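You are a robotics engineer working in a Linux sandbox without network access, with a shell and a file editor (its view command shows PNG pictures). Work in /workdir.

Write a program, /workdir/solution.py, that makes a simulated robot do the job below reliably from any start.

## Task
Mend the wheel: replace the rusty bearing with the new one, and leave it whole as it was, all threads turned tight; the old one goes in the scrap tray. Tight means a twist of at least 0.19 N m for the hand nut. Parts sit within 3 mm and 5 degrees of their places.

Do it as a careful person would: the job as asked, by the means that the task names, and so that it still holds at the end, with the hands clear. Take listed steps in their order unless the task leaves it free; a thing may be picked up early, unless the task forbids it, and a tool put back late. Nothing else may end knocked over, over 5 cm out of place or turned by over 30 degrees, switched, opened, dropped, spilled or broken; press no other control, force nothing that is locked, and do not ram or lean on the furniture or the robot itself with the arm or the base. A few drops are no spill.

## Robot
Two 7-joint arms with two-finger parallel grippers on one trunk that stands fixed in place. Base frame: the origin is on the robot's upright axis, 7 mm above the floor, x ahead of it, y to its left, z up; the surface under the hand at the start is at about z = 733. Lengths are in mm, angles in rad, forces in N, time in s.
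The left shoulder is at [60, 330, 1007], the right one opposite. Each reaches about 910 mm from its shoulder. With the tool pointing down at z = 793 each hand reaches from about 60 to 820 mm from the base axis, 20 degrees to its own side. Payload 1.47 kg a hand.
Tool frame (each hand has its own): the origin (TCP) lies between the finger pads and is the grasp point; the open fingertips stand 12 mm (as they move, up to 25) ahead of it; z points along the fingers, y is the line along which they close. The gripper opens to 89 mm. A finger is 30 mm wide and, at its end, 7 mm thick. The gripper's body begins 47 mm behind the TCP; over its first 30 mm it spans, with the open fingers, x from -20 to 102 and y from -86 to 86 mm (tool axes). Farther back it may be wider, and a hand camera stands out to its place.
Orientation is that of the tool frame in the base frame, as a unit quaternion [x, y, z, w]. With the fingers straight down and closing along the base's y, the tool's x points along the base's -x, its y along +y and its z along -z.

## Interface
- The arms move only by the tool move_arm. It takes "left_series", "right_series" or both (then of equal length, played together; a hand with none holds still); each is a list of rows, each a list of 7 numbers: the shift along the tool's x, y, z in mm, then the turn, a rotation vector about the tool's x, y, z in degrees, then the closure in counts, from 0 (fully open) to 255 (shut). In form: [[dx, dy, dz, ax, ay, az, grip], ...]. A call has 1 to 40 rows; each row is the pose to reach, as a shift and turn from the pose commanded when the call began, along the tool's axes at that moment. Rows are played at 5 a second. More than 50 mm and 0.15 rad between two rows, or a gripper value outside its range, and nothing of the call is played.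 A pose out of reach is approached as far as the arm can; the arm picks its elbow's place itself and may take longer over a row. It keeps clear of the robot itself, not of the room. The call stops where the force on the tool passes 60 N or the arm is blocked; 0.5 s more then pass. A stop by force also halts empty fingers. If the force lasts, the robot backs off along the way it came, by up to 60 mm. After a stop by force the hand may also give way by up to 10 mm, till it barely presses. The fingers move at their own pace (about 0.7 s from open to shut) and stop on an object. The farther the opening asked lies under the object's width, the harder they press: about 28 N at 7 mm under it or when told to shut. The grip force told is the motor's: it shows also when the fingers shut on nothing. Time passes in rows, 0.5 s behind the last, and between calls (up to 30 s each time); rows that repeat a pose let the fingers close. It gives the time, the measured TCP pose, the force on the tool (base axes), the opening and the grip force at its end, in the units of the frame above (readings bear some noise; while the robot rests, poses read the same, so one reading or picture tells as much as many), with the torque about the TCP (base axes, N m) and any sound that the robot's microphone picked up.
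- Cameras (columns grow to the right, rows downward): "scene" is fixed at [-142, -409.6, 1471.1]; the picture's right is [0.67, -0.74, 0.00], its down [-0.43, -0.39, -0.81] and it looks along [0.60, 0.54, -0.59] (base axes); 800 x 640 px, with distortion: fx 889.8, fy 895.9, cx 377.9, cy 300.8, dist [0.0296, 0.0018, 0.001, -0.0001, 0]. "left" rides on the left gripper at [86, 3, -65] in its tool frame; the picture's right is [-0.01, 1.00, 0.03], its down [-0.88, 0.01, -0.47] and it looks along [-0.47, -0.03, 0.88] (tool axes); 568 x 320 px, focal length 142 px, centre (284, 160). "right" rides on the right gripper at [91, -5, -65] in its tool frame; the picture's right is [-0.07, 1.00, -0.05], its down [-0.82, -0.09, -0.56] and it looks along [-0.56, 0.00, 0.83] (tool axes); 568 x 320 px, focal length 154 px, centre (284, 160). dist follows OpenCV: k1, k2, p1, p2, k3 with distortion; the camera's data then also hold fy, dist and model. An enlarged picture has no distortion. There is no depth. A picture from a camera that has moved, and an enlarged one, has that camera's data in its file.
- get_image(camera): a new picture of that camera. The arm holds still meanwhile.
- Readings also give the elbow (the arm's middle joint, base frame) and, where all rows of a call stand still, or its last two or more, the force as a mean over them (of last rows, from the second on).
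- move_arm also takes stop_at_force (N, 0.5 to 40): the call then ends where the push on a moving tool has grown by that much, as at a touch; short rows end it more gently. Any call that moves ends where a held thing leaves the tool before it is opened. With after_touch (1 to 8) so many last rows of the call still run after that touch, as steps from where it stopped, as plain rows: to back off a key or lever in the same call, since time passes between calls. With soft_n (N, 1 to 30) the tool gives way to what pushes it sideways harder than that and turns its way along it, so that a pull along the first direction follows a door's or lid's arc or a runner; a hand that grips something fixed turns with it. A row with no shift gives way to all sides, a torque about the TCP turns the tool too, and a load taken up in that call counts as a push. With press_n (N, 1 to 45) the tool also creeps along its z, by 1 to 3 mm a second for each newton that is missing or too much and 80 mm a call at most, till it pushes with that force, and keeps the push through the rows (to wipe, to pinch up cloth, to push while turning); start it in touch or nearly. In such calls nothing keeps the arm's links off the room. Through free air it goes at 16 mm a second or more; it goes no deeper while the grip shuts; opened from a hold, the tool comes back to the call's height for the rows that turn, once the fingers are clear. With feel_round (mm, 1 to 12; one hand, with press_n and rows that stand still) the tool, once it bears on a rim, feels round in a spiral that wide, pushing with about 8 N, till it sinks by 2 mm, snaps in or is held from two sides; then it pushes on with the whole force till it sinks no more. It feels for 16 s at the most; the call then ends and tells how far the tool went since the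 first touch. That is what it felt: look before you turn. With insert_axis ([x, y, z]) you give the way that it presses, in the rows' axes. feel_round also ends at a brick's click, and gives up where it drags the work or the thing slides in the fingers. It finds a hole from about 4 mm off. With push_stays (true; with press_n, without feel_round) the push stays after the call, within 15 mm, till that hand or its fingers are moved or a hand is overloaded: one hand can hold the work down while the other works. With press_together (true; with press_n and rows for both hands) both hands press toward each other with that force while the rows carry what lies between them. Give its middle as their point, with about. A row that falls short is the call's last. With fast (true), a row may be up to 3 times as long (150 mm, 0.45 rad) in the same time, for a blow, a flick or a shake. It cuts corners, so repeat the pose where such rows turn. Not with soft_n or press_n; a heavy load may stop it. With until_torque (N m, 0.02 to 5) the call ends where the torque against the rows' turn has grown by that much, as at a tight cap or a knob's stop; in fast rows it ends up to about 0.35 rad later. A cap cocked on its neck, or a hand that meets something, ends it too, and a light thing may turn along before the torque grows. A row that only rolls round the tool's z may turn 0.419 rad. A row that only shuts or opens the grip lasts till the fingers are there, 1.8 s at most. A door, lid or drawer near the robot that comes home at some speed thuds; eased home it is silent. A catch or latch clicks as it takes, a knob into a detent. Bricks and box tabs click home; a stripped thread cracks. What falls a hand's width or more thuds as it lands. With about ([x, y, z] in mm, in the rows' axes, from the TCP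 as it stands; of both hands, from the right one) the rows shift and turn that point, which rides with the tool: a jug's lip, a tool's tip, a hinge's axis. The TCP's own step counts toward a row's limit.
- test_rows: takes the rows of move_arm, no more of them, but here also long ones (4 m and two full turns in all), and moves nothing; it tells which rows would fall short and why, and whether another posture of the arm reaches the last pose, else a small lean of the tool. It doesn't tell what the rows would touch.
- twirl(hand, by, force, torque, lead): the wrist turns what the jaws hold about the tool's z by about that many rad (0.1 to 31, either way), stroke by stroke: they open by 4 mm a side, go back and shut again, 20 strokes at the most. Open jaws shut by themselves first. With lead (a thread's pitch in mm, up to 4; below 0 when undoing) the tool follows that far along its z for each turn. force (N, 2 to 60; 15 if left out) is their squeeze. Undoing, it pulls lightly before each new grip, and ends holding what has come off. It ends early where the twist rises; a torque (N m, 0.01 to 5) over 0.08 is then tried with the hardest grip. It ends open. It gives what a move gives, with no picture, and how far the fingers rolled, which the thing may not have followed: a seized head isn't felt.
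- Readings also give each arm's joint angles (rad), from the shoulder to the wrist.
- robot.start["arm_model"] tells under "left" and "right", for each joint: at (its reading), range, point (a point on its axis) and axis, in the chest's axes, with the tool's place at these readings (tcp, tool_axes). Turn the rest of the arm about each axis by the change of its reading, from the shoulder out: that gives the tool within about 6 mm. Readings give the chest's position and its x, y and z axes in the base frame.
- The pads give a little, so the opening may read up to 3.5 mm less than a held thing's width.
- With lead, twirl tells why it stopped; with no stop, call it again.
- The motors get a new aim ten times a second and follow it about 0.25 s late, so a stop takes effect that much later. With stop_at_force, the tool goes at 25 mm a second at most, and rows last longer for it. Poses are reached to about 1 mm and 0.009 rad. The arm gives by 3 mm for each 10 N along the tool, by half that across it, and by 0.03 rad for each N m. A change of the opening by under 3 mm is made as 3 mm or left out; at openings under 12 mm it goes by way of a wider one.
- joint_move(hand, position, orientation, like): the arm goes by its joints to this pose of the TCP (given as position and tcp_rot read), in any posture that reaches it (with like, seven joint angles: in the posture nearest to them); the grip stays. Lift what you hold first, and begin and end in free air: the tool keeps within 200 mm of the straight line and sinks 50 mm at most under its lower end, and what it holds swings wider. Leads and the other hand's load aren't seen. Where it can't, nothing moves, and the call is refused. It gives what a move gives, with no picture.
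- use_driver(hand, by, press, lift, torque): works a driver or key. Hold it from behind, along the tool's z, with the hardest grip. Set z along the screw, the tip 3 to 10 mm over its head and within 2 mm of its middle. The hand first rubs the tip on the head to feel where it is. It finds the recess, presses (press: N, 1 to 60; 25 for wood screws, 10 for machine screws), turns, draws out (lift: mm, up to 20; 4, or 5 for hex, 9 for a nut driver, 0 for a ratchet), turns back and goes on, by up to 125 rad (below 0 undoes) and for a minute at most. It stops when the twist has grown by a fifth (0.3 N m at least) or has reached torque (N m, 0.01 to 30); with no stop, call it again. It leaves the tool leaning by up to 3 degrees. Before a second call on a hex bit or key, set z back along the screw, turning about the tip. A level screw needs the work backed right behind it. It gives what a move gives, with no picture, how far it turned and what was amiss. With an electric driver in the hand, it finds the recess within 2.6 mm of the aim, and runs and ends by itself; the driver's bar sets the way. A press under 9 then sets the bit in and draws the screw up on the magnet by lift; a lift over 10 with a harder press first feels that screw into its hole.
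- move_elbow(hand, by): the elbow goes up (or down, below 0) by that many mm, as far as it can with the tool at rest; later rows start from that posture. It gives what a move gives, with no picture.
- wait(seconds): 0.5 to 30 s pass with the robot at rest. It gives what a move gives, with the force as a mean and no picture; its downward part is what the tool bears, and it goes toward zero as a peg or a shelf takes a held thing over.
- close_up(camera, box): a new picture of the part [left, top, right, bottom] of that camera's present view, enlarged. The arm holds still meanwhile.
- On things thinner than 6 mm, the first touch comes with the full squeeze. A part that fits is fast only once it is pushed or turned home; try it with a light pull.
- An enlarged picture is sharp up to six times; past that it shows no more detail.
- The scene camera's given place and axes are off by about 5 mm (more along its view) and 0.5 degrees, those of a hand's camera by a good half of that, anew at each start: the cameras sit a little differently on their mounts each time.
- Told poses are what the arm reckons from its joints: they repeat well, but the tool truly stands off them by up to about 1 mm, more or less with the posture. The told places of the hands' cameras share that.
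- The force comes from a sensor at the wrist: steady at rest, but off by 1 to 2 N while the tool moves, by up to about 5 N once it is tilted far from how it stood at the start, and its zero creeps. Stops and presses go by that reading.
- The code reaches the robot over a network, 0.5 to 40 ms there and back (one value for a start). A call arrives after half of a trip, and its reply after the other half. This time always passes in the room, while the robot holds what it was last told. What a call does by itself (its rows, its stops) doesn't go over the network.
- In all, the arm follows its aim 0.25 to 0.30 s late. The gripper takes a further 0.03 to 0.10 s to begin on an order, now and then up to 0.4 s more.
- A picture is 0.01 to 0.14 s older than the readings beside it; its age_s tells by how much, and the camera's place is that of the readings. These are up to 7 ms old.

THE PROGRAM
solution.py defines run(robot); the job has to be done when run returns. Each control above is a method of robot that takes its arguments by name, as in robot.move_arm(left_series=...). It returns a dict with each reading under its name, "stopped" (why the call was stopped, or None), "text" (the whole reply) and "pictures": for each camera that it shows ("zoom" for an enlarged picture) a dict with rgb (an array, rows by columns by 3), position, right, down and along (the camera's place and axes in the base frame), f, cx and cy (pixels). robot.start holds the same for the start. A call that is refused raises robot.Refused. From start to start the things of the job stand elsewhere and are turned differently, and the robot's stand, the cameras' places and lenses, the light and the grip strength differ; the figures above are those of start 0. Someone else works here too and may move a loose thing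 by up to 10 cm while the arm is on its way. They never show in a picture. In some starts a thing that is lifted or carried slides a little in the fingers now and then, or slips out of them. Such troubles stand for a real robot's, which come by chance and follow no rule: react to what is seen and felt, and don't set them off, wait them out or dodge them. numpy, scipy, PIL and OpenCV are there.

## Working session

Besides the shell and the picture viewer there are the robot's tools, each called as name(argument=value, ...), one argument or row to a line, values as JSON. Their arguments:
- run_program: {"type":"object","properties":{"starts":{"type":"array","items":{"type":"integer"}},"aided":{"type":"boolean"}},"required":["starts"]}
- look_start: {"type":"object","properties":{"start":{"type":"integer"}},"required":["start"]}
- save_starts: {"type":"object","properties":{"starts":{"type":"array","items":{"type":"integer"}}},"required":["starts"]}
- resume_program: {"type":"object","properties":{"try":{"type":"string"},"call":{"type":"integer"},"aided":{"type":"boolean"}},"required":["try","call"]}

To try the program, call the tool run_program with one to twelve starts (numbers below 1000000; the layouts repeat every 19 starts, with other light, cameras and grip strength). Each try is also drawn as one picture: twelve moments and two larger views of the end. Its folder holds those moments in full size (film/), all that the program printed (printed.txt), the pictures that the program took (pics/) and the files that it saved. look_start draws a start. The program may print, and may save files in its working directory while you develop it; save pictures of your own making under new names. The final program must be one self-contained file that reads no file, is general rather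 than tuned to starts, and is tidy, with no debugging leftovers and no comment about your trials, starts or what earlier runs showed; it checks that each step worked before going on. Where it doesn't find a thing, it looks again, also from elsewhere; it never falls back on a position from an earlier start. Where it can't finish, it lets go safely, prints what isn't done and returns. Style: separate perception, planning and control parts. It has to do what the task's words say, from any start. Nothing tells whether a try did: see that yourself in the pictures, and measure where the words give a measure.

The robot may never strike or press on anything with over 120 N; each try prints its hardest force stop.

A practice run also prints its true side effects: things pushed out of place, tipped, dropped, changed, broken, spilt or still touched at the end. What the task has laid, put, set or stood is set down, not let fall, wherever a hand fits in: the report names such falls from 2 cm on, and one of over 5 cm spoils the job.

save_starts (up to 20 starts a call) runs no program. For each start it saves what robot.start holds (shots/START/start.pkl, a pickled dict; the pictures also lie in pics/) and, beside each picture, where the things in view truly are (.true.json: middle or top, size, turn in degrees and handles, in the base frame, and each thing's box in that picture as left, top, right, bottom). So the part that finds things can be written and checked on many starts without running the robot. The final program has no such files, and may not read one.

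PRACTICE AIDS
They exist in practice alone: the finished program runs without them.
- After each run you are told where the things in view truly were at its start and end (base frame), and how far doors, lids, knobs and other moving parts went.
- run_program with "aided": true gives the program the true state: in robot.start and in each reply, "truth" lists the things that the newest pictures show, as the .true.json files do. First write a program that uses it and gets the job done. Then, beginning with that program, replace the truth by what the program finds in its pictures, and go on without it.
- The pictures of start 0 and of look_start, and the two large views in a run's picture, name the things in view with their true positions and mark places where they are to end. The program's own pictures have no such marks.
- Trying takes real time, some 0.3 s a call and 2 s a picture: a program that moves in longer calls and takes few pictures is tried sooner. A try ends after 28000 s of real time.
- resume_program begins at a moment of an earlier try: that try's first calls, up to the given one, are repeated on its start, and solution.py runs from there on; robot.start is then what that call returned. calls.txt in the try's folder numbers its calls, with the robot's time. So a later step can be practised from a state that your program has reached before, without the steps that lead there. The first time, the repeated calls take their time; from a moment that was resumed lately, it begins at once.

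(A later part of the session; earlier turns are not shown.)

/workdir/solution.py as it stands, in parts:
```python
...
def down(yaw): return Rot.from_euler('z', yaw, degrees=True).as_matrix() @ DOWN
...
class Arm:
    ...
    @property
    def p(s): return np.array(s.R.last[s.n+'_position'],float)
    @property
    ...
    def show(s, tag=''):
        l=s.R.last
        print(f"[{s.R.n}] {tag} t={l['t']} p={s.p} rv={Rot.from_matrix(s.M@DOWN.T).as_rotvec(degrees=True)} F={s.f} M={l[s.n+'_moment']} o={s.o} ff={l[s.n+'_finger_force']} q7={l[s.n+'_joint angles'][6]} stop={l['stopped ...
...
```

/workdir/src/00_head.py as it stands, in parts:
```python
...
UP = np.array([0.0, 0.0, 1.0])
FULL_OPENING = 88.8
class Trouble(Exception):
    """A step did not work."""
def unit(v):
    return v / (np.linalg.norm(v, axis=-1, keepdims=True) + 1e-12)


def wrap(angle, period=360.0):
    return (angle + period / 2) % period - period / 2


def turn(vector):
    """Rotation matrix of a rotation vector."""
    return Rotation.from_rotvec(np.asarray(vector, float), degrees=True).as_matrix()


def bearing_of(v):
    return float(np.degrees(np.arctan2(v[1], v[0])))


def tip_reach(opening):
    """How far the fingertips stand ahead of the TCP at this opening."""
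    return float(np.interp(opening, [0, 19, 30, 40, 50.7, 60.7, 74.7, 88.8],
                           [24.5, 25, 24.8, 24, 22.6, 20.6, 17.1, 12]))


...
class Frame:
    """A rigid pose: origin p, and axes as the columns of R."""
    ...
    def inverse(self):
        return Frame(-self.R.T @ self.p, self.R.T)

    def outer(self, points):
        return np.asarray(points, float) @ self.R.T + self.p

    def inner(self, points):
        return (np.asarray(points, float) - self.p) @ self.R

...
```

View /workdir/pics/b.png

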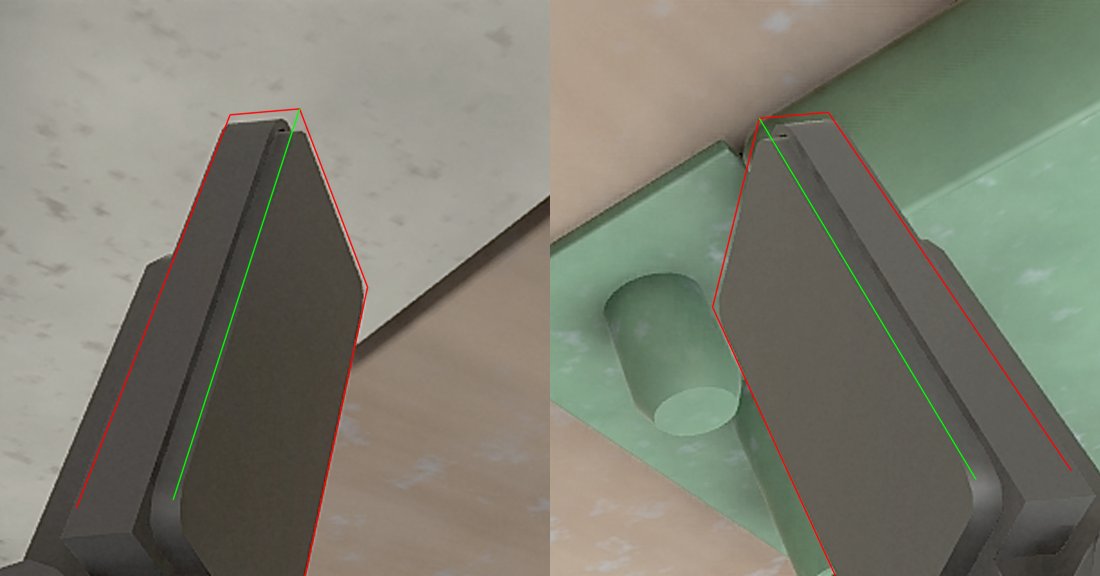

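```bash
cd /workdir && df -h . | tail -1 && cat > src/10_shapes.py <<'E'
# ======================================================================================
# Perception: what the parts look like
# ======================================================================================

class Shape:
    """A turned part about its z axis, at its drawn size, with its foot at z = 0.

    sections are its closed (r, z) outlines. creases are the circles (r, z) that show as edges;
    a third number makes a circle wavy. rounds show only where the view grazes them. walls
    (r, z from, z to) show as straight outlines.
    """
    GRAIN = 0.25
    LOBES = 8
    STEPS = np.cumsum(np.linspace(0.4, 3.0, 90))

    def __init__(self, sections, creases, rounds=(), walls=()):
        self.sections = [np.array(section, float) for section in sections]
        self.creases = [(*crease, 0.0)[:3] for crease in creases]
        self.rounds, self.walls = list(rounds), list(walls)
        self.radius, self.height = np.vstack(self.sections).max(axis=0)
        solid = np.zeros((int(self.height / self.GRAIN) + 6, int(self.radius / self.GRAIN) + 4), np.uint8)
        for section in self.sections:
            cv2.fillPoly(solid, [np.round(section / self.GRAIN + [0, 2]).astype(np.int32)], 1)
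        self.solid = cv2.erode(solid, np.ones((5, 5), np.uint8)) > 0

    def moved(self, foot, flipped=False):
        """The same part with its lower end at another height, perhaps upside down."""
        def at(z):
            return foot + (self.height - z if flipped else z)
        return Shape([[(r, at(z)) for r, z in section] for section in self.sections],
                     [(r, at(z), wave) for r, z, wave in self.creases],
                     [(r, at(z)) for r, z in self.rounds],
                     [(r, at(a), at(b)) for r, a, b in self.walls])

    @staticmethod
    def joined(shown, screens=()):
        """Parts on one axis as one shape. screens hide edges but show none of their own."""
        return Shape([section for shape in (*shown, *screens) for section in shape.sections],
                     [crease for shape in shown for crease in shape.creases if not crease[2]],
                     [circle for shape in shown for circle in shape.rounds],
                     [wall for shape in shown for wall in shape.walls])

    def _meets(self, points, directions, steps):
        q = points[:, None] + directions[:, None] * steps[:, None]
        rows = np.clip(q[..., 2] / self.GRAIN + 2.5, 0, self.solid.shape[0] - 1).astype(int)
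        cols = np.minimum(np.hypot(q[..., 0], q[..., 1]) / self.GRAIN + 0.5, self.solid.shape[1] - 1)
        return self.solid[rows, cols.astype(int)].any(axis=1)

    def shows(self, points, eye):
        return ~self._meets(points, unit(eye - points), self.STEPS)

    @classmethod
    def circle(cls, r, z, wave=0.0):
        count = 96 if wave else int(np.clip(3 * r, 28, 110))
        a = np.linspace(0, 2 * np.pi, count, endpoint=False) + np.array([[0.0], [1e-3]])
        radius = r + wave * np.cos(cls.LOBES * a)
        points = np.stack([radius * np.cos(a), radius * np.sin(a), np.full_like(a, z)], axis=-1)
        return points[0], unit(points[1] - points[0])

    def outline(self, eye):
        """Points on the edges that show from eye, and the edges' directions there."""
        pieces = [self.circle(*crease) for crease in self.creases]
        for r, z in self.rounds:
            points, along = self.circle(r, z)
            grazed = ~self._meets(points, unit(points - eye), self.STEPS[:18])
            pieces.append((points[grazed], along[grazed]))
        away = np.hypot(eye[0], eye[1])
        for r, low, high in self.walls:
            if away > r + 1:
                z = np.linspace(low, high, int(abs(high - low) / 2) + 3)[1:-1]
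                for side in (-1, 1):
                    a = np.arctan2(eye[1], eye[0]) + side * np.arccos(r / away)
                    pieces.append(([r * np.cos(a), r * np.sin(a), 0] + z[:, None] * UP, np.tile(UP, (len(z), 1))))
        points, along = (np.vstack(column) for column in zip(*pieces))
        shown = self.shows(points, eye)
        return points[shown], along[shown]

    def skin(self, eye):
        """Points on the first section's surface that show from eye."""
        section = self.sections[0]
        rings = [a + (b - a) * t for a, b in zip(section, np.roll(section, -1, axis=0))
                 for t in np.linspace(0, 1, int(np.linalg.norm(b - a) / 2.5) + 2)[1:-1]]
        points = np.vstack([self.circle(r, z)[0][::3] for r, z in rings])
        return points[self.shows(points, eye)]


class Wires:
    """A shape that is given by straight edges alone."""

    def __init__(self, segments, spacing):
        ends = np.array(segments, float)
        runs = [np.linspace(a, b, max(3, int(np.linalg.norm(b - a) / spacing))) for a, b in ends]
        self.points = np.vstack(runs)
        self.along = np.vstack([np.tile(unit(run[-1] - run[0]), (len(run), 1)) for run in runs])

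    def outline(self, eye):
        return self.points, self.along


BEARING = Shape([[(11.3, 0), (21.2, 0), (22, 0.8), (22, 9), (17.4, 9), (17.4, 17.8), (15.4, 20), (11.3, 20),
                  (10.4, 18.9), (10.4, 1.2)]],
                creases=[(12.7, 0), (16.3, 0), (10.4, 1.2), (21.9, 0.8), (21.9, 9), (17.4, 17.8), (15.1, 20),
                         (12.5, 20), (10.4, 18.9)],
                walls=[(22, 0.8, 9), (17.4, 9, 17.8)])
SPACER = Shape([[(11.3, 0), (14, 0.4), (14, 29.2), (11.3, 29.6), (10.5, 28), (10.5, 1.6)]],
               creases=[(13.9, 0.6), (11.3, 0), (13.9, 29), (11.3, 29.6)], walls=[(14, 0.6, 29)])
WHEEL = Shape([[(19.7, 0), (24.8, 0), (24.8, 23), (53.7, 23), (53.7, 13.5), (57, 12.7), (68, 11.5), (74.4, 18),
                (75, 26), (74.4, 34), (68, 40.5), (57, 39.3), (53.7, 38.5), (53.7, 29), (24.8, 29), (24.8, 52),
                (19.7, 52), (17.8, 49.9), (17.8, 2.1)]],
              creases=[(57, 39.3), (53.7, 38.2), (17.8, 49.9), (24.6, 52), (57, 12.7), (53.7, 13.8), (17.8, 2.1),
                       (24.6, 0)],
              rounds=[(74.4, 34), (74.4, 18)])
WASHER = Shape([[(10.8, 0), (25.9, 0), (25.9, 4), (10.8, 4)]],
               creases=[], rounds=[(25.8, 0.2), (25.8, 3.8), (10.8, 0.2), (10.8, 3.8)])
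NUT = Shape([[(6.9, 0), (17, 0), (17, 13), (6.9, 13)]],
            creases=[(6.9, 0.3), (6.9, 12.7), (18, 0.7, 1.65), (18, 12.3, 1.65)])
CAP = Shape([[(5, 0), (13, 0), (13, 16), (9, 18.3), (5, 19.5), (0, 20), (0, 15), (5, 15)]],
            creases=[(13, 0.7), (12.85, 15.9), (5, 0.5)], rounds=[(9, 18.3), (5, 19.5)], walls=[(13, 0.7, 16)])
AXLE = Shape([[(0, 0), (15, 0), (15, 45), (10, 45), (10, 114), (6, 117.7), (6, 124), (4.7, 125.4), (4.7, 144.3),
               (3.4, 146), (0, 146)]],
             creases=[(9.9, 113.9), (4.7, 144.3)], walls=[(10, 45, 114), (4.7, 126, 144)])
FINGERS = Wires([[(x0, side * y0, z0), (x1, side * y1, z1)] for side in (-1, 1) for (x0, y0, z0), (x1, y1, z1) in [
    ((15, 47.2, 11.2), (15, 50.8, 11.2)), ((11, 44.4, 11.2), (-11, 44.4, 11.2)),
    ((-14.8, 44.4, 6), (-14.8, 44.4, -20)), ((15, 51.4, 9), (15, 51.4, -2))]], spacing=0.5)
TRAY = Wires([np.array([(0.5, -0.4, 0), (0.5, 0.4, 0)]) @ turn([0, 0, a]) for a in (0, 90, 180, 270)], spacing=0.03)
TRAY_HEIGHT, TRAY_FLOOR = 30.0, 4.0


@dataclass(frozen=True)
class Seat:
    """A place in the stack: the part's shape, its foot's height over the bench, which way up it sits."""
    name: str
    shape: Shape
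    foot: float
    flipped: bool = False

    @property
    def mounted(self):
        return self.shape.moved(self.foot, self.flipped)


SEATS = {seat.name: seat for seat in (
    Seat("lower bearing", BEARING, 45), Seat("spacer", SPACER, 65), Seat("wheel", WHEEL, 54),
    Seat("upper bearing", BEARING, 95, True), Seat("washer", WASHER, 115), Seat("nut", NUT, 119.5),
    Seat("cap", CAP, 133))}


E
cat > src/11_view.py <<'E'
# ======================================================================================
# Perception: pictures, and fitting shapes to them
# ======================================================================================

class View:
    """A picture with its camera. offset corrects the camera's told place, in its own axes.

    hand is the tool frame and the opening of the gripper that the camera rides on.
    """

    def __init__(self, picture, offset=(0.0, 0.0, 0.0), hand=None):
        axes = np.column_stack([picture[key] for key in ("right", "down", "along")])
        self.frame = Frame(np.asarray(picture["position"], float) + axes @ offset, axes)
        self.focal = np.array([picture["f"], picture.get("fy", picture["f"])], float)
        self.centre = np.array([picture["cx"], picture["cy"]]) - 0.5
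        self.bend = np.asarray(picture.get("dist", (0.0, 0.0)), float)[:2]
        self.rgb = np.asarray(picture["rgb"], np.float32)
        self.size = np.array(self.rgb.shape[1::-1])
        self.lab = cv2.cvtColor(self.rgb / 255, cv2.COLOR_RGB2Lab)
        self.smooth = cv2.GaussianBlur(self.lab, (0, 0), 0.9)
        self.hand = hand
        self._fields = {}

    def project(self, points):
        q = self.frame.inner(points)
        flat = q[..., :2] / np.maximum(q[..., 2:], 1.0)
        if self.bend.any():
            r2 = np.minimum((flat ** 2).sum(axis=-1, keepdims=True), 1.0)
            flat = flat * (1 + self.bend[0] * r2 + self.bend[1] * r2 ** 2)
        return flat * self.focal + self.centre

    def pixels_per_mm(self, point):
        return self.focal[0] / max(self.frame.inner(point)[2], 20.0)

    def frames(self, pixels):
        return ((pixels > 1) & (pixels < self.size - 2)).all(axis=-1)

    def sees(self, points):
        """Which points lie in the picture and not behind the camera's own gripper."""
        seen = self.frames(self.project(points))
        if self.hand:
            tool, opening = self.hand
            half, tip = opening / 2, tip_reach(opening)
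            eye = tool.inner(self.frame.p)
            rays = tool.inner(points) - eye + 1e-9
            for box in ([(-17, half, tip - 50), (17, half + 11, tip + 1)],
                        [(-17, -half - 11, tip - 50), (17, -half, tip + 1)],
                        [(-22, -half - 45, -120), (22, half + 45, tip - 42)]):
                ends = np.stack([(np.array(corner) - eye) / rays for corner in box])
                enter, leave = ends.min(axis=0).max(axis=-1), ends.max(axis=0).min(axis=-1)
                seen = seen & ~((enter < leave) & (enter > 0) & (enter < 1))
        return seen

    @staticmethod
    def sample(image, pixels):
        grid = np.clip(pixels, -9, 9999).astype(np.float32).reshape(-1, pixels.shape[-2], 2)
        values = cv2.remap(image, grid, None, cv2.INTER_LINEAR, borderMode=cv2.BORDER_REPLICATE)
        return values.reshape(pixels.shape[:-1] + image.shape[2:])

    def colours(self, points):
        return self.sample(self.rgb, self.project(points))

    def edge_field(self, blur):
        """Each pixel's edge direction as a doubled angle, weak and strong edges counting alike."""
        blur = round(max(blur, 0.7), 1)
        if blur not in self._fields:
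            lab = cv2.GaussianBlur(self.lab, (0, 0), blur)
            gx, gy = (cv2.Sobel(lab, cv2.CV_32F, *order) * (blur / 8) for order in ((1, 0), (0, 1)))
            xx, yy, xy = (gx * gx).sum(axis=-1), (gy * gy).sum(axis=-1), (gx * gy).sum(axis=-1)
            self._fields[blur] = np.dstack([xx - yy, 2 * xy]) / (xx + yy + 1.0)[..., None]
        return self._fields[blur]

    def normals(self, points, along):
        t = unit(self.project(points + 0.1 * along) - self.project(points))
        return np.stack([t[..., 1], -t[..., 0]], axis=-1)

    def agreement(self, points, along, shifts, blur):
        """How well the picture's edges run along these edges, for each of their shifts (-1 to 1)."""
        if len(points) < 12:
            return np.zeros(len(shifts))
        field = self.edge_field(blur * self.pixels_per_mm(points.mean(axis=0)))
        n = self.normals(points, along)
        doubled = np.stack([n[:, 0] ** 2 - n[:, 1] ** 2, 2 * n[:, 0] * n[:, 1]], axis=-1)
        scores = []
        for batch in np.array_split(shifts, len(shifts) // 2000 + 1):
            pixels = self.project(points + batch[:, None])
            scores.append(((self.sample(field, pixels) * doubled).sum(axis=-1) * self.frames(pixels)).mean(axis=1))
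        return np.concatenate(scores)

    def nearest_edges(self, points, along, reach):
        """For each point, the picture's edge across it within reach mm: pixel, normal and weight."""
        pixels, n = self.project(points), self.normals(points, along)
        span = max(2.0, reach * self.pixels_per_mm(points.mean(axis=0)))
        steps = np.linspace(-span, span, 2 * int(2 * span) + 1)
        line = pixels[:, None] + n[:, None] * steps[:, None]
        across, beside = (np.linalg.norm(self.sample(self.smooth, line + d) - self.sample(self.smooth, line - d), axis=-1)
                          for d in (n[:, None], n[:, None, ::-1] * [1, -1]))
        strength = np.maximum(across - beside, 0)
        peaks = np.zeros_like(strength, bool)
        peaks[:, 1:-1] = (across[:, 1:-1] >= across[:, :-2]) & (across[:, 1:-1] > across[:, 2:])
        best = (peaks * np.sqrt(strength) * np.exp(-(steps / span) ** 2)).argmax(axis=1)
        rows = np.arange(len(points))
        found = strength[rows, best] * peaks[rows, best]
        return line[rows, best], n, found ** 2 / (found ** 2 + 9.0)


@dataclass(frozen=True)
class Sighting:
    """A shape at a pose and size, and how well pictures bear that out."""
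    shape: object
    frame: Frame
    scale: float
    score: float = 0.0

    @property
    def axis(self):
        return self.frame.R[:, 2]

    @property
    def middle(self):
        return self.frame.p + self.axis * self.shape.height * self.scale / 2

    def edges(self, view):
        points, along = self.shape.outline(self.frame.inner(view.frame.p) / self.scale)
        points, along = self.frame.outer(points * self.scale), along @ self.frame.R.T
        seen = view.sees(points)
        return points[seen], along[seen]

    def colour(self, view):
        points = self.frame.outer(self.shape.skin(self.frame.inner(view.frame.p) / self.scale) * self.scale)
        points = points[view.sees(points)]
        return np.median(view.colours(points), axis=0) if len(points) else np.ones(3)

    def turned(self, vector):
        """The same, turned about its middle."""
        R = turn(vector)
        return replace(self, frame=Frame(self.middle + R @ (self.frame.p - self.middle), R @ self.frame.R))


def lattice(axes, reach, step):
    """Shifts on a grid along the given axes, up to reach either way."""
    ticks = np.arange(-int(reach / step), int(reach / step) + 1) * step
    return np.array(list(itertools.product(ticks, repeat=len(axes)))) @ np.array(axes, float)


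def scan(views, guesses, shifts, blur):
    """Each guess at its best shift, the best first."""
    found = []
    for guess in guesses:
        scores = np.mean([view.agreement(*guess.edges(view), shifts, blur) for view in views], axis=0)
        found.append(replace(guess, frame=guess.frame.shifted(shifts[scores.argmax()]), score=float(scores.max())))
    return sorted(found, key=lambda sighting: -sighting.score)


def refine(views, guess, shifts=(), turns=(), resize=False, reaches=(1.8, 1.2, 0.8, 0.6)):
    """Pull a guess onto the pictures' edges; it may shift along and turn about the given axes."""
    shifts, turns = np.reshape(shifts, (-1, 3)), np.reshape(turns, (-1, 3))
    a, b = len(shifts), len(shifts) + len(turns)

    for reach in reaches:
        edges = [(view, *guess.edges(view)) for view in views]
        matches = [(view, points, view.pixels_per_mm(points.mean(axis=0)), *view.nearest_edges(points, along, reach))
                   for view, points, along in edges if len(points) >= 12]
        if not matches:
            return replace(guess, score=0.0)
        pivot = np.vstack([match[1] for match in matches]).mean(axis=0)

        def carry(points, x):
            return pivot + x[:a] @ shifts + (1 + x[b:].sum() / 50) * (points - pivot) @ turn(x[a:b] @ turns).T

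        def misfit(x):
            return np.concatenate([0.03 * x] + [weight * ((view.project(carry(points, x)) - pixels) * n).sum(axis=1) / px
                                                for view, points, px, pixels, n, weight in matches])

        x = least_squares(misfit, np.zeros(b + resize), loss="cauchy", f_scale=reach / 4, max_nfev=15).x
        guess = replace(guess, frame=Frame(carry(guess.frame.p, x), turn(x[a:b] @ turns) @ guess.frame.R),
                        scale=guess.scale * (1 + x[b:].sum() / 50))
    scores = [view.agreement(*guess.edges(view), np.zeros((1, 3)), 0.4)[0] for view in views]
    return replace(guess, score=float(np.mean(scores)))


def camera_offset(views, tool):
    """The error of a hand camera's told place, from where its own open fingers show."""
    guess = scan(views, [Sighting(FINGERS, tool, 1.0)], lattice(np.eye(3), 9, 1.0), 0.6)[0]
    fingers = refine(views, guess, np.eye(3), reaches=(1.0, 0.7, 0.5))
    return views[0].frame.R.T @ (tool.p - fingers.frame.p), fingers.score


def stack_shape(names):
    return Shape.joined([AXLE] + [SEATS[name].mounted for name in names])


def spot_wheel(views):
    """A first, rough foot of the axle: a green disc in a dark tyre under an orange cap."""
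    feet = np.array(list(itertools.product(range(250, 860, 7), range(-450, 451, 7), (722, 739, 756))), float)
    disc, tyre = Shape.circle(43, 83)[0][::9], Shape.circle(64, 90)[0][::9]
    total = np.zeros(len(feet))
    for view in views:
        rgb = cv2.GaussianBlur(view.rgb, (0, 0), 1.0) / np.median(view.rgb, axis=(0, 1))
        red, green, blue = np.log(rgb + 0.05).transpose(2, 0, 1)
        likeness = [np.clip((green - red) / 0.3, 0, 1), np.clip((-0.3 - np.maximum(red, green)) / 0.3, 0, 1),
                    np.clip((red - blue - 0.4) / 0.6, 0, 1)]
        for batch in np.array_split(np.arange(len(feet)), 4):
            parts = []
            for image, points in zip(likeness, (disc, tyre, np.array([[0, 0, 140.0]]))):
                pixels = view.project(feet[batch, None] + points)
                parts.append((view.sample(image.astype(np.float32), pixels) * view.frames(pixels)).mean(axis=1))
            total[batch] += parts[0] * parts[1] * (1 + parts[2])
    return feet[total.argmax()]


E
cat > src/30_control.py <<'E'
# ======================================================================================
# Control
# ======================================================================================

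class Link:
    """The robot, with its latest readings."""

    def __init__(self, robot):
        self.robot, self.readings = robot, robot.start

    def call(self, name, **arguments):
        reply = getattr(self.robot, name)(**arguments)
        if "left_position" in reply:
            self.readings = reply
        return reply


class Camera:
    def __init__(self, link, name, arm=None):
        self.link, self.name, self.arm = link, name, arm
        self.offset = np.zeros(3)

    def _view(self, picture):
        return View(picture, self.offset, self.arm and (self.arm.tool, self.arm.opening))

    def look(self):
        return self._view(self.link.call("get_image", camera=self.name)["pictures"][self.name])

    def close_up(self, point, radius, wide=None):
        """An enlarged picture of a ball of that radius; the plain one if it is out of view."""
        wide = wide or self.look()
        if not wide.frames(wide.project(point)):
            return wide
        pixels = wide.project(point + radius * unit(lattice(np.eye(3), 1, 1)))
        low, high = np.maximum(pixels.min(axis=0), 0), np.minimum(pixels.max(axis=0), wide.size)
        half = np.maximum(high - low, wide.size[1] / 6) / 2
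        middle = np.clip((low + high) / 2, half, wide.size - half)
        box = [int(round(v)) for v in (*(middle - half), *(middle + half))]
        return self._view(self.link.call("close_up", camera=self.name, box=box)["pictures"]["zoom"])


class Arm:
    """One arm. It keeps track of the pose last commanded, from which the robot counts its rows."""
    SHUT = 255.0

    def __init__(self, link, name):
        self.link, self.name = link, name
        self.side = 1 if name == "left" else -1
        self.reach = Reach(link.robot.start, name)
        self.camera = Camera(link, name, self)
        self.aim = self.tool
        self.pose = self.reach.unwound(Pose.of(self.aim))
        self.closure = 0.0

    def _read(self, key):
        return self.link.readings[f"{self.name}_{key}"]

    @property
    def tool(self):
        return Frame(np.array(self._read("position"), float), Rotation.from_quat(self._read("tcp_rot")).as_matrix())

    @property
    def opening(self):
        return float(self._read("opening"))

    @property
    def force(self):
        return np.array(self.link.readings.get(f"{self.name}_mean force", self._read("ft_force")), float)

    @property
    def moment(self):
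        return np.array(self._read("moment"), float)

    def _rows(self, poses):
        relative = [self.aim.inverse() @ pose.frame for pose in poses]
        return [[float(v) for v in (*frame.p, *Rotation.from_matrix(frame.R).as_rotvec(degrees=True), self.closure)]
                for frame in relative]

    def _play(self, rows, **options):
        return self.link.call("move_arm", **{f"{self.name}_series": rows}, **options)["stopped"]

    def _take_measured_pose(self):
        self.aim = self.tool
        self.pose = Pose.of(self.aim, near=self.pose)

    def move(self, *goals, step=45.0, swing=8.0, dwell=0, **options):
        """Go through these poses in straight lines. Returns why it stopped early, or None."""
        poses = []
        for goal in goals:
            poses += (poses[-1] if poses else self.pose).steps_to(goal, step, swing)
        poses += poses[-1:] * dwell
        while poses:
            count = next((i for i, pose in enumerate(poses[:40]) if self.pose.angle_to(pose) > 165), 40)
            batch, poses = poses[:count], poses[count:]
            stopped = self._play(self._rows(batch), **options)
            if stopped:
                self.pose = min(batch, key=lambda pose: np.linalg.norm(pose.frame.R - self.tool.R))
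                self._take_measured_pose()
                return stopped
            self.aim, self.pose = batch[-1].frame, batch[-1]
        return None

    def travel(self, *goals, **options):
        """Move through free air, and make sure of having arrived."""
        stopped = self.move(*goals, **options)
        miss = self.tool.p - self.aim.p
        if stopped or np.linalg.norm(miss) > 6:
            self._take_measured_pose()
            raise Trouble(f"the {self.name} arm did not get there: {stopped}")
        lean = Rotation.from_matrix(self.tool.R @ self.aim.R.T).as_rotvec(degrees=True)
        self.aim = Frame(self.aim.p + 0.4 * miss, turn(0.4 * lean) @ self.aim.R)

    def set_opening(self, opening):
        """The opening that the fingers take with the next move."""
        self.closure = float(np.clip(self.SHUT * (1 - opening / FULL_OPENING), 0, self.SHUT))

    def grip(self, opening):
        self.set_opening(opening)
        self._play([[0.0] * 6 + [self.closure]])


E
cat > src/20_planning.py <<'E'
# ======================================================================================
# Planning
# ======================================================================================

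@dataclass(frozen=True)
class Pose:
    """A tool pose. heading is the compass direction of the camera's side, and is not wrapped.

    tilt leans the fingers from straight down toward the heading; roll turns the tool about them.
    """
    p: np.ndarray
    heading: float
    tilt: float = 0.0
    roll: float = 0.0

    @property
    def frame(self):
        R = turn([0, 0, self.heading]) @ turn([0, -self.tilt, 0]) @ np.diag([1.0, -1, -1]) @ turn([0, 0, self.roll])
        return Frame(np.asarray(self.p, float), R)

    @staticmethod
    def of(frame, near=None):
        heading, roll = (near.heading, near.roll) if near else (0.0, 0.0)
        R = frame.R @ turn([0, 0, -roll])
        heading += wrap(bearing_of(R[:, 1]) + 90 - heading)
        return Pose(frame.p, heading, float(np.degrees(np.arctan2(R[2, 0], -R[2, 2]))), roll)

    def shifted(self, by):
        return replace(self, p=self.p + np.asarray(by, float))

    def at_height(self, z):
        return self.shifted((z - self.p[2]) * UP)

    def angle_to(self, other):
        return float(np.hypot(abs(other.heading - self.heading) + abs(other.roll - self.roll), other.tilt - self.tilt))

    def steps_to(self, goal, step, swing):
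        count = int(max(np.linalg.norm(goal.p - self.p) / step, self.angle_to(goal) / swing)) + 1
        ends = [np.array([*pose.p, pose.heading, pose.tilt, pose.roll]) for pose in (self, goal)]
        return [Pose(v[:3], *v[3:]) for v in np.linspace(*ends, count + 1)[1:]]


class Reach:
    """What one arm can reach, from the lengths of its links."""

    def __init__(self, start, name):
        model = start["arm_model"][name]
        joints = np.array(model["point"], float)
        self.shoulder = np.array(start["chest position"]) + joints[0]
        self.length = np.linalg.norm(joints[3] - joints[0]) + np.linalg.norm(joints[4] - joints[3])
        hand, fingers = np.array(model["tcp"]) - joints[4], np.array(model["axis"][6])
        self.hand_length = abs(hand @ fingers)
        self.hand_offset = np.linalg.norm(np.cross(hand, fingers))

    def outward(self, point):
        """The heading at which the wrist's last joint is in the middle of its range."""
        return bearing_of(point - self.shoulder)

    def unwound(self, pose):
        middle = self.outward(pose.p)
        return replace(pose, heading=middle + wrap(pose.heading - middle))

    def spare(self, pose):
        """By how much the arm could stretch farther than this pose needs."""
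        fingers = pose.frame.R[:, 2]
        wrist = pose.p - self.hand_length * fingers - self.shoulder
        return self.length - np.hypot(wrist @ fingers, np.linalg.norm(np.cross(wrist, fingers)) - self.hand_offset)


E
cat > dev/shim.py <<'E'

# ---- dev shim ----
import pickle as _pk, time as _time
np.set_printoptions(precision=2, suppress=True, linewidth=170)
_LOG=open('log.txt','w'); _VIEWS=[]; _N=[0]
def dbg(*a):
    print(f'#{_N[0]}',*a,file=_LOG,flush=True)
_call=Link.call
def _c(self,name,**kw):
    r=_call(self,name,**kw); _N[0]+=1
    if 'left_position' in r:
        for h in ('left','right'):
            if h+'_series' in kw or kw.get('hand')==h or (name=='wait' and r[h+'_finger_force']>5):
                F=Frame(np.array(r[h+'_position']),Rotation.from_quat(r[h+'_tcp_rot']).as_matrix()); P=Pose.of(F)
                extra=[l for l in r['text'].split('\n') if not l.startswith(('left_','right_','chest','t:','left joints','right joints'))]
                dbg(f"   {name[:5]} {h[0]} t={r['t']} p={F.p} h={P.heading:.1f} tl={P.tilt:.1f} F={r[h+'_ft_force']} Mz={r[h+'_moment'][2]} o={r[h+'_opening']} q7={r[h+'_joint angles'][6]}",
                    {k:v for k,v in kw.items() if not k.endswith('series')} or '', [e[:110] for e in extra] or '')
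    return r
Link.call=_c
_view=Camera._view
def _v(self,picture):
    v=_view(self,picture); v.n=_N[0]
    _VIEWS.append((_N[0],self.name,{k:x for k,x in picture.items() if k!='rgb'},self.offset.copy(),v.hand and (v.hand[0].p,v.hand[0].R,v.hand[1])))
    return v
Camera._view=_v
_run=run
def run(robot):
    t=_time.time(); c=_time.process_time()
    try: _run(robot)
    finally:
        _pk.dump(_VIEWS,open('views.pkl','wb')); dbg('real',_time.time()-t,'cpu',_time.process_time()-c)
E
cat > dev/e7.py <<'E'
def run(robot):
    link=Link(robot); arms=[Arm(link,'left'),Arm(link,'right')]; scene=Camera(link,'scene')
    for a in arms:
        v=a.camera.close_up(a.tool.p,34); v.hand=None
        a.camera.offset,sc=camera_offset([v],a.tool); print(a.name,a.camera.offset,sc)
    views=[scene.look()]+[a.camera.look() for a in arms]
    foot=spot_wheel(views); print(foot)
    for a in arms:
        p=np.array([foot[0]-170,foot[1]+a.side*200,foot[2]+270])
        a.travel(Pose(p,a.reach.outward(p),25)); a.camera.look()
        off=a.camera.offset; a.camera.offset=np.zeros(3)
        v=a.camera.close_up(a.tool.p,34); v.hand=None; print(a.name,*camera_offset([v],a.tool)); a.camera.offset=off
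        a.camera.close_up(foot+90*UP,100)
    arms[1].travel(Pose(np.array([300,-480,1050.]),-30))
    for a in arms:
        for h in (-120,0,120):
            P=Pose(foot+185*UP,a.reach.outward(foot)+h)
            print('spare',a.reach.spare(P))
            if a.reach.spare(P)<5: break
            a.travel(P.at_height(foot[2]+200),P); a.camera.close_up(foot+100*UP,70)
        a.travel(a.pose.at_height(foot[2]+205),Pose(np.array([300,480*a.side,1050.]),30*a.side))
    scene.look()
E
cat src/00_head.py src/1*.py src/20*.py src/30*.py dev/e7.py dev/shim.py > solution.py
```

```text
/dev/vda        252G  1.6G   80G   2% /
```

run_program(
  starts=[0,1,2,3,4,6,8,9,10,13],
)

```text
start 0: the program ran to its end; ended at 49 s after 43 calls; force stops 0; side effects: none; picture: runs/009_start0/film.png
truly, at the start (base frame, mm): bearing middle [311.0, -7.0, 743.0], turned 160.0 degrees; tyred wheel middle [492.0, 56.0, 812.0], turned -91.0 degrees; bearing middle [492.0, 56.0, 836.0], turned -91.0 degrees; thrust washer middle [492.0, 56.0, 848.0], turned -91.0 degrees; hand nut middle [492.0, 56.0, 857.0], turned -91.0 degrees; axle cap middle [492.0, 56.0, 874.0], turned -91.0 degrees; scrap tray top [447.0, -78.0, 737.0], turned -22.0 degrees; wood block middle [397.0, 133.0, 741.0], turned -122.0 degrees; scrap tray middle [447.0, -78.0, 749.0], turned -22.0 degrees
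truly, at the end (base frame, mm): bearing middle [311.0, -7.0, 743.0], turned 160.0 degrees; tyred wheel middle [492.0, 56.0, 812.0], turned -91.0 degrees; bearing middle [492.0, 56.0, 836.0], turned -91.0 degrees; thrust washer middle [492.0, 56.0, 848.0], turned -91.0 degrees; hand nut middle [492.0, 56.0, 857.0], turned -91.0 degrees; axle cap middle [492.0, 56.0, 874.0], turned -91.0 degrees; scrap tray top [447.0, -78.0, 737.0], turned -22.0 degrees; touch-up caddy middle [431.0, 512.0, 759.0], turned -91.0 degrees
left [0.36 2.56 1.23] 0.9597306183183093
right [ 1.11 -1.04  2.59] 0.9154973506576499
[488.  54. 739.]
left [0.01 2.63 1.51] 0.8402913494883142
right [ 0.93 -1.36  2.55] 0.9820620532534425
spare 185.3898452063928
spare 185.3898452063928
spare 185.3898452063928
spare 123.52604962596581
spare 123.52604962596581
spare 123.5260496259657

start 1: the program ran to its end; ended at 50 s after 43 calls; force stops 0; side effects: none; picture: runs/009_start1/film.png
truly, at the start (base frame, mm): tyred wheel middle [505.0, 116.0, 810.0], turned -96.0 degrees; bearing middle [361.0, -77.0, 742.0], turned 98.0 degrees; thrust washer middle [505.0, 116.0, 846.0], turned -96.0 degrees; hand nut middle [505.0, 116.0, 855.0], turned -96.0 degrees; axle cap middle [505.0, 116.0, 871.0], turned -96.0 degrees; rusty bearing middle [505.0, 116.0, 834.0], turned -96.0 degrees; scrap tray top [464.0, -34.0, 736.0], turned 1.0 degrees; scrap tray middle [464.0, -34.0, 748.0], turned 1.0 degrees; wood block middle [385.0, 271.0, 739.0], turned -148.0 degrees; leaflet middle [747.0, 55.0, 882.0], turned -90.0 degrees
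truly, at the end (base frame, mm): tyred wheel middle [505.0, 116.0, 810.0], turned -96.0 degrees; bearing middle [361.0, -77.0, 742.0], turned 98.0 degrees; thrust washer middle [505.0, 116.0, 846.0], turned -96.0 degrees; hand nut middle [505.0, 116.0, 855.0], turned -96.0 degrees; axle cap middle [505.0, 116.0, 871.0], turned -96.0 degrees; rusty bearing middle [505.0, 116.0, 834.0], turned -96.0 degrees; scrap tray top [464.0, -34.0, 736.0], turned 1.0 degrees; wood block middle [385.0, 271.0, 739.0], turned -148.0 degrees; touch-up caddy middle [512.0, 583.0, 756.0], turned -110.0 degrees
left [-2.57 -1.17  5.93] 0.9533138366496478
right [ 2.88 -2.28  2.69] 0.9273405643874133
[509. 117. 722.]
left [-2.36 -1.34  5.78] 0.924086638901434
right [ 2.87 -1.95  2.76] 0.9407129637587379
spare 202.8871819811602
spare 202.8871819811602
spare 202.88718198116027
spare 72.26572433979368
spare 72.26572433979368
spare 72.26572433979368

start 2: the program ran to its end; ended at 47 s after 43 calls; force stops 0; side effects: none; picture: runs/009_start2/film.png
truly, at the start (base frame, mm): tyred wheel middle [613.0, 7.0, 816.0], turned -134.0 degrees; bearing middle [438.0, 132.0, 751.0], turned 46.0 degrees; thrust washer middle [613.0, 7.0, 851.0], turned -134.0 degrees; hand nut middle [613.0, 7.0, 860.0], turned 11.0 degrees; axle cap middle [613.0, 7.0, 876.0], turned -134.0 degrees; rusty bearing middle [613.0, 7.0, 840.0], turned -134.0 degrees; scrap tray top [542.0, -107.0, 745.0], turned 19.0 degrees; scrap tray middle [542.0, -107.0, 755.0], turned 19.0 degrees; leaflet middle [769.0, -207.0, 880.0], turned -130.0 degrees
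truly, at the end (base frame, mm): tyred wheel middle [613.0, 7.0, 816.0], turned -134.0 degrees; bearing middle [438.0, 132.0, 751.0], turned 46.0 degrees; thrust washer middle [613.0, 7.0, 851.0], turned -134.0 degrees; hand nut middle [613.0, 7.0, 860.0], turned 11.0 degrees; axle cap middle [613.0, 7.0, 876.0], turned -134.0 degrees; rusty bearing middle [613.0, 7.0, 840.0], turned -134.0 degrees; scrap tray top [542.0, -107.0, 745.0], turned 19.0 degrees
left [-4.18 -0.86  5.07] 0.9293194893811486
right [ 1.42 -0.73  2.88] 0.9144618888635977
[621.  12. 722.]
left [-4.22 -0.5   5.34] 0.8867344363415969
right [ 1.95 -0.69  2.99] 0.8971589800486759
spare 61.254290222276154
spare 61.254290222276154
spare 61.25429022227604
spare 49.769382138519745
spare 49.769382138519745
spare 49.769382138519745

start 3: the program ran to its end; ended at 47 s after 43 calls; force stops 0; side effects: none; picture: runs/009_start3/film.png
truly, at the start (base frame, mm): bearing middle [390.0, -25.0, 742.0], turned 157.0 degrees; tyred wheel middle [613.0, 33.0, 809.0], turned -133.0 degrees; bearing middle [613.0, 33.0, 833.0], turned -133.0 degrees; thrust washer middle [613.0, 33.0, 844.0], turned -133.0 degrees; hand nut middle [613.0, 33.0, 854.0], turned 49.0 degrees; axle cap middle [613.0, 33.0, 870.0], turned -133.0 degrees; scrap tray top [516.0, 100.0, 736.0], turned -51.0 degrees; scrap tray middle [516.0, 100.0, 748.0], turned -51.0 degrees
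truly, at the end (base frame, mm): bearing middle [390.0, -25.0, 742.0], turned 157.0 degrees; tyred wheel middle [613.0, 33.0, 809.0], turned -133.0 degrees; bearing middle [613.0, 33.0, 833.0], turned -133.0 degrees; thrust washer middle [613.0, 33.0, 844.0], turned -133.0 degrees; hand nut middle [613.0, 33.0, 854.0], turned 49.0 degrees; axle cap middle [613.0, 33.0, 870.0], turned -133.0 degrees; scrap tray top [516.0, 100.0, 736.0], turned -51.0 degrees; door middle [289.0, -913.0, 991.0], turned to 0.0 degrees (shut 0.0, open 100.0)
truly, parts that move: door turns from 0 (shut) to 100 (open) degrees: 0 at the start, 0 to 0 on the way, 0 at the end
left [0.04 0.77 1.59] 0.9468630547343555
right [ 1.86 -0.41  1.07] 0.9446552129243705
[621.  33. 722.]
left [-0.86  1.16  1.71] 0.8905320344695999
right [ 1.9  -0.25  0.97] 0.9099305903571631
spare 70.94665977239504
spare 70.94665977239504
spare 70.94665977239492
spare 38.70743561097902
spare 38.707435610979246
spare 38.70743561097902

start 4: the program ran to its end; ended at 47 s after 43 calls; force stops 0; side effects: none; picture: runs/009_start4/film.png
truly, at the start (base frame, mm): bearing middle [658.0, -30.0, 756.0], turned 81.0 degrees; tyred wheel middle [542.0, 52.0, 825.0], turned -92.0 degrees; bearing middle [542.0, 52.0, 849.0], turned -92.0 degrees; thrust washer middle [542.0, 52.0, 861.0], turned -92.0 degrees; hand nut middle [542.0, 52.0, 870.0], turned -92.0 degrees; axle cap middle [542.0, 52.0, 887.0], turned -92.0 degrees; scrap tray top [408.0, 23.0, 750.0], turned 142.0 degrees; wood block middle [445.0, 209.0, 754.0], turned -132.0 degrees; scrap tray middle [408.0, 23.0, 761.0], turned 142.0 degrees
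truly, at the end (base frame, mm): bearing middle [658.0, -30.0, 756.0], turned 81.0 degrees; tyred wheel middle [542.0, 52.0, 825.0], turned -92.0 degrees; bearing middle [542.0, 52.0, 849.0], turned -92.0 degrees; thrust washer middle [542.0, 52.0, 861.0], turned -92.0 degrees; hand nut middle [542.0, 52.0, 870.0], turned -92.0 degrees; axle cap middle [542.0, 52.0, 887.0], turned -92.0 degrees; scrap tray top [408.0, 23.0, 750.0], turned 142.0 degrees; touch-up caddy middle [494.0, 545.0, 769.0], turned -120.0 degrees; wood block middle [445.0, 209.0, 754.0], turned -132.0 degrees
left [-2.04 -1.8  -2.59] 0.9383443215691099
right [ 2.65  1.22 -0.16] 0.976023835160114
[544.  47. 739.]
left [-1.84 -2.23 -2.66] 0.9273165425578729
right [ 2.5   0.7  -0.15] 0.903937059422235
spare 137.16727623701428
spare 137.16727623701428
spare 137.16727623701428
spare 86.77308854052535
spare 86.77308854052535
spare 86.77308854052535

start 6: the program ran to its end; ended at 32 s after 33 calls; force stops 0; side effects: none; picture: runs/009_start6/film.png
truly, at the start (base frame, mm): bearing middle [512.0, 58.0, 752.0], turned 39.0 degrees; tyred wheel middle [690.0, 72.0, 820.0], turned -89.0 degrees; bearing middle [690.0, 72.0, 844.0], turned -89.0 degrees; thrust washer middle [690.0, 72.0, 856.0], turned -89.0 degrees; hand nut middle [690.0, 72.0, 865.0], turned 47.0 degrees; axle cap middle [690.0, 72.0, 881.0], turned -89.0 degrees; scrap tray top [720.0, -71.0, 746.0], turned -26.0 degrees
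truly, at the end (base frame, mm): bearing middle [512.0, 58.0, 752.0], turned 39.0 degrees; tyred wheel middle [690.0, 72.0, 820.0], turned -89.0 degrees; bearing middle [690.0, 72.0, 844.0], turned -89.0 degrees; thrust washer middle [690.0, 72.0, 856.0], turned -89.0 degrees; hand nut middle [690.0, 72.0, 865.0], turned 47.0 degrees; axle cap middle [690.0, 72.0, 881.0], turned -89.0 degrees; scrap tray top [720.0, -71.0, 746.0], turned -26.0 degrees
left [ 0.21 -0.53 -4.73] 0.896585720316522
right [1.42 1.18 2.34] 0.9087712588361522
[705.  75. 722.]
left [-0.34 -0.55 -4.  ] 0.7503760463616684
right [1.29 0.87 2.43] 0.8864755028433919
spare 14.018179812114454
spare 14.018179812114454
spare 14.018179812114454
spare -52.394069696710744

start 8: the program ran to its end; ended at 47 s after 42 calls; force stops 0; side effects: none; picture: runs/009_start8/film.png
truly, at the start (base frame, mm): tyred wheel middle [501.0, 9.0, 813.0], turned -86.0 degrees; bearing middle [298.0, -112.0, 746.0], turned -54.0 degrees; thrust washer middle [501.0, 9.0, 848.0], turned -86.0 degrees; hand nut middle [501.0, 9.0, 857.0], turned -86.0 degrees; axle cap middle [501.0, 9.0, 873.0], turned -86.0 degrees; scrap tray top [496.0, -147.0, 740.0], turned -37.0 degrees; wood block middle [428.0, 100.0, 744.0], turned -105.0 degrees; scrap tray middle [496.0, -147.0, 751.0], turned -37.0 degrees
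truly, at the end (base frame, mm): tyred wheel middle [501.0, 9.0, 813.0], turned -86.0 degrees; bearing middle [298.0, -112.0, 746.0], turned -54.0 degrees; thrust washer middle [501.0, 9.0, 848.0], turned -86.0 degrees; hand nut middle [501.0, 9.0, 857.0], turned -86.0 degrees; axle cap middle [501.0, 9.0, 873.0], turned -86.0 degrees; rusty bearing middle [501.0, 9.0, 837.0], turned -86.0 degrees; scrap tray top [496.0, -147.0, 740.0], turned -37.0 degrees; touch-up caddy middle [389.0, 473.0, 760.0], turned -87.0 degrees
left [-1.56  1.27 -0.55] 0.9549257497617542
right [ 1.25 -1.3   1.14] 0.9846166639110381
[502.  12. 722.]
left [-1.81  1.03 -0.81] 0.9297481795811393
right [ 0.31 -1.75  1.15] 0.910718961550504
spare 157.86553864149954
spare 157.86553864149954
spare 157.86553864149954
spare 144.28217803142405
spare 144.28217803142405
spare 144.28217803142394

start 9: the program ran to its end; ended at 48 s after 43 calls; force stops 0; side effects: none; picture: runs/009_start9/film.png
truly, at the start (base frame, mm): bearing middle [438.0, -41.0, 752.0], turned 160.0 degrees; tyred wheel middle [525.0, 94.0, 821.0], turned -87.0 degrees; bearing middle [525.0, 94.0, 846.0], turned -87.0 degrees; thrust washer middle [525.0, 94.0, 858.0], turned -87.0 degrees; hand nut middle [525.0, 94.0, 867.0], turned -87.0 degrees; axle cap middle [525.0, 94.0, 884.0], turned -87.0 degrees; scrap tray top [559.0, -20.0, 746.0], turned -177.0 degrees; wood block middle [367.0, 216.0, 750.0], turned -132.0 degrees; leaflet middle [728.0, 105.0, 886.0], turned -88.0 degrees; scrap tray middle [559.0, -20.0, 757.0], turned -177.0 degrees
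truly, at the end (base frame, mm): bearing middle [438.0, -41.0, 752.0], turned 160.0 degrees; tyred wheel middle [525.0, 94.0, 821.0], turned -87.0 degrees; bearing middle [525.0, 94.0, 846.0], turned -87.0 degrees; thrust washer middle [525.0, 94.0, 858.0], turned -87.0 degrees; hand nut middle [525.0, 94.0, 867.0], turned -87.0 degrees; axle cap middle [525.0, 94.0, 884.0], turned -87.0 degrees; scrap tray top [559.0, -20.0, 746.0], turned -177.0 degrees; touch-up caddy middle [457.0, 552.0, 768.0], turned -81.0 degrees; wood block middle [367.0, 216.0, 750.0], turned -132.0 degrees
left [-1.83  1.64  0.72] 0.9212763544724091
right [1.3  1.4  1.32] 0.9501004319142825
[523.  96. 739.]
left [-1.81  1.62  0.79] 0.9090441357224923
right [0.62 0.79 1.06] 0.9397190232405191
spare 176.56795376632948
spare 176.56795376632948
spare 176.56795376632948
spare 71.72349936596504
spare 71.72349936596515
spare 71.72349936596504

start 10: the program ran to its end; ended at 46 s after 42 calls; force stops 0; side effects: none; picture: runs/009_start10/film.png
truly, at the start (base frame, mm): bearing middle [499.0, -149.0, 751.0], turned -61.0 degrees; tyred wheel middle [558.0, -26.0, 819.0], turned -90.0 degrees; bearing middle [558.0, -26.0, 843.0], turned -90.0 degrees; thrust washer middle [558.0, -26.0, 854.0], turned -90.0 degrees; hand nut middle [558.0, -26.0, 863.0], turned -90.0 degrees; axle cap middle [558.0, -26.0, 880.0], turned -90.0 degrees; scrap tray top [378.0, -201.0, 745.0], turned 172.0 degrees; scrap tray middle [378.0, -201.0, 757.0], turned 172.0 degrees; wood block middle [410.0, 59.0, 748.0], turned -49.0 degrees
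truly, at the end (base frame, mm): bearing middle [499.0, -149.0, 751.0], turned -61.0 degrees; tyred wheel middle [558.0, -26.0, 819.0], turned -90.0 degrees; bearing middle [558.0, -26.0, 843.0], turned -90.0 degrees; thrust washer middle [558.0, -26.0, 854.0], turned -90.0 degrees; hand nut middle [558.0, -26.0, 863.0], turned -90.0 degrees; axle cap middle [558.0, -26.0, 880.0], turned -90.0 degrees; scrap tray top [378.0, -201.0, 745.0], turned 172.0 degrees; touch-up caddy middle [527.0, 477.0, 766.0], turned -64.0 degrees; scrap tray middle [378.0, -201.0, 757.0], turned 172.0 degrees
left [-0.69  2.49 -1.33] 0.9786800628974172
right [3.49 1.33 1.52] 0.9691744065965302
[565. -23. 722.]
left [-0.91  1.97 -1.55] 0.9085961700932507
right [3.35 0.94 1.3 ] 0.9154021806525319
spare 89.06707492690282
spare 89.0670749269027
spare 89.0670749269027
spare 113.3453137724589
spare 113.3453137724589
spare 113.3453137724589

start 13: the program ran to its end; ended at 47 s after 43 calls; force stops 0; side effects: none; picture: runs/009_start13/film.png
truly, at the start (base frame, mm): 
truly, at the end (base frame, mm): tyred wheel middle [476.0, -59.0, 823.0], turned -94.0 degrees; bearing middle [487.0, -237.0, 758.0], turned -107.0 degrees; thrust washer middle [476.0, -59.0, 858.0], turned -94.0 degrees; hand nut middle [476.0, -59.0, 866.0], turned -94.0 degrees; axle cap middle [476.0, -59.0, 882.0], turned -94.0 degrees; rusty bearing middle [476.0, -59.0, 846.0], turned -94.0 degrees; scrap tray top [338.0, -91.0, 753.0], turned 68.0 degrees; touch-up caddy middle [449.0, 424.0, 774.0], turned -84.0 degrees
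left [-2.76  1.31  0.64] 0.967698459785732
right [2.34 1.56 1.44] 0.978744090834678
[481. -58. 722.]
left [-2.75  1.67  1.24] 0.8908717959271101
right [2.56 1.11 1.96] 0.8957492713660631
spare 131.01418950758728
spare 131.01418950758705
spare 131.01418950758728
spare 199.1189277199295
spare 199.1189277199295
spare 199.1189277199294
```

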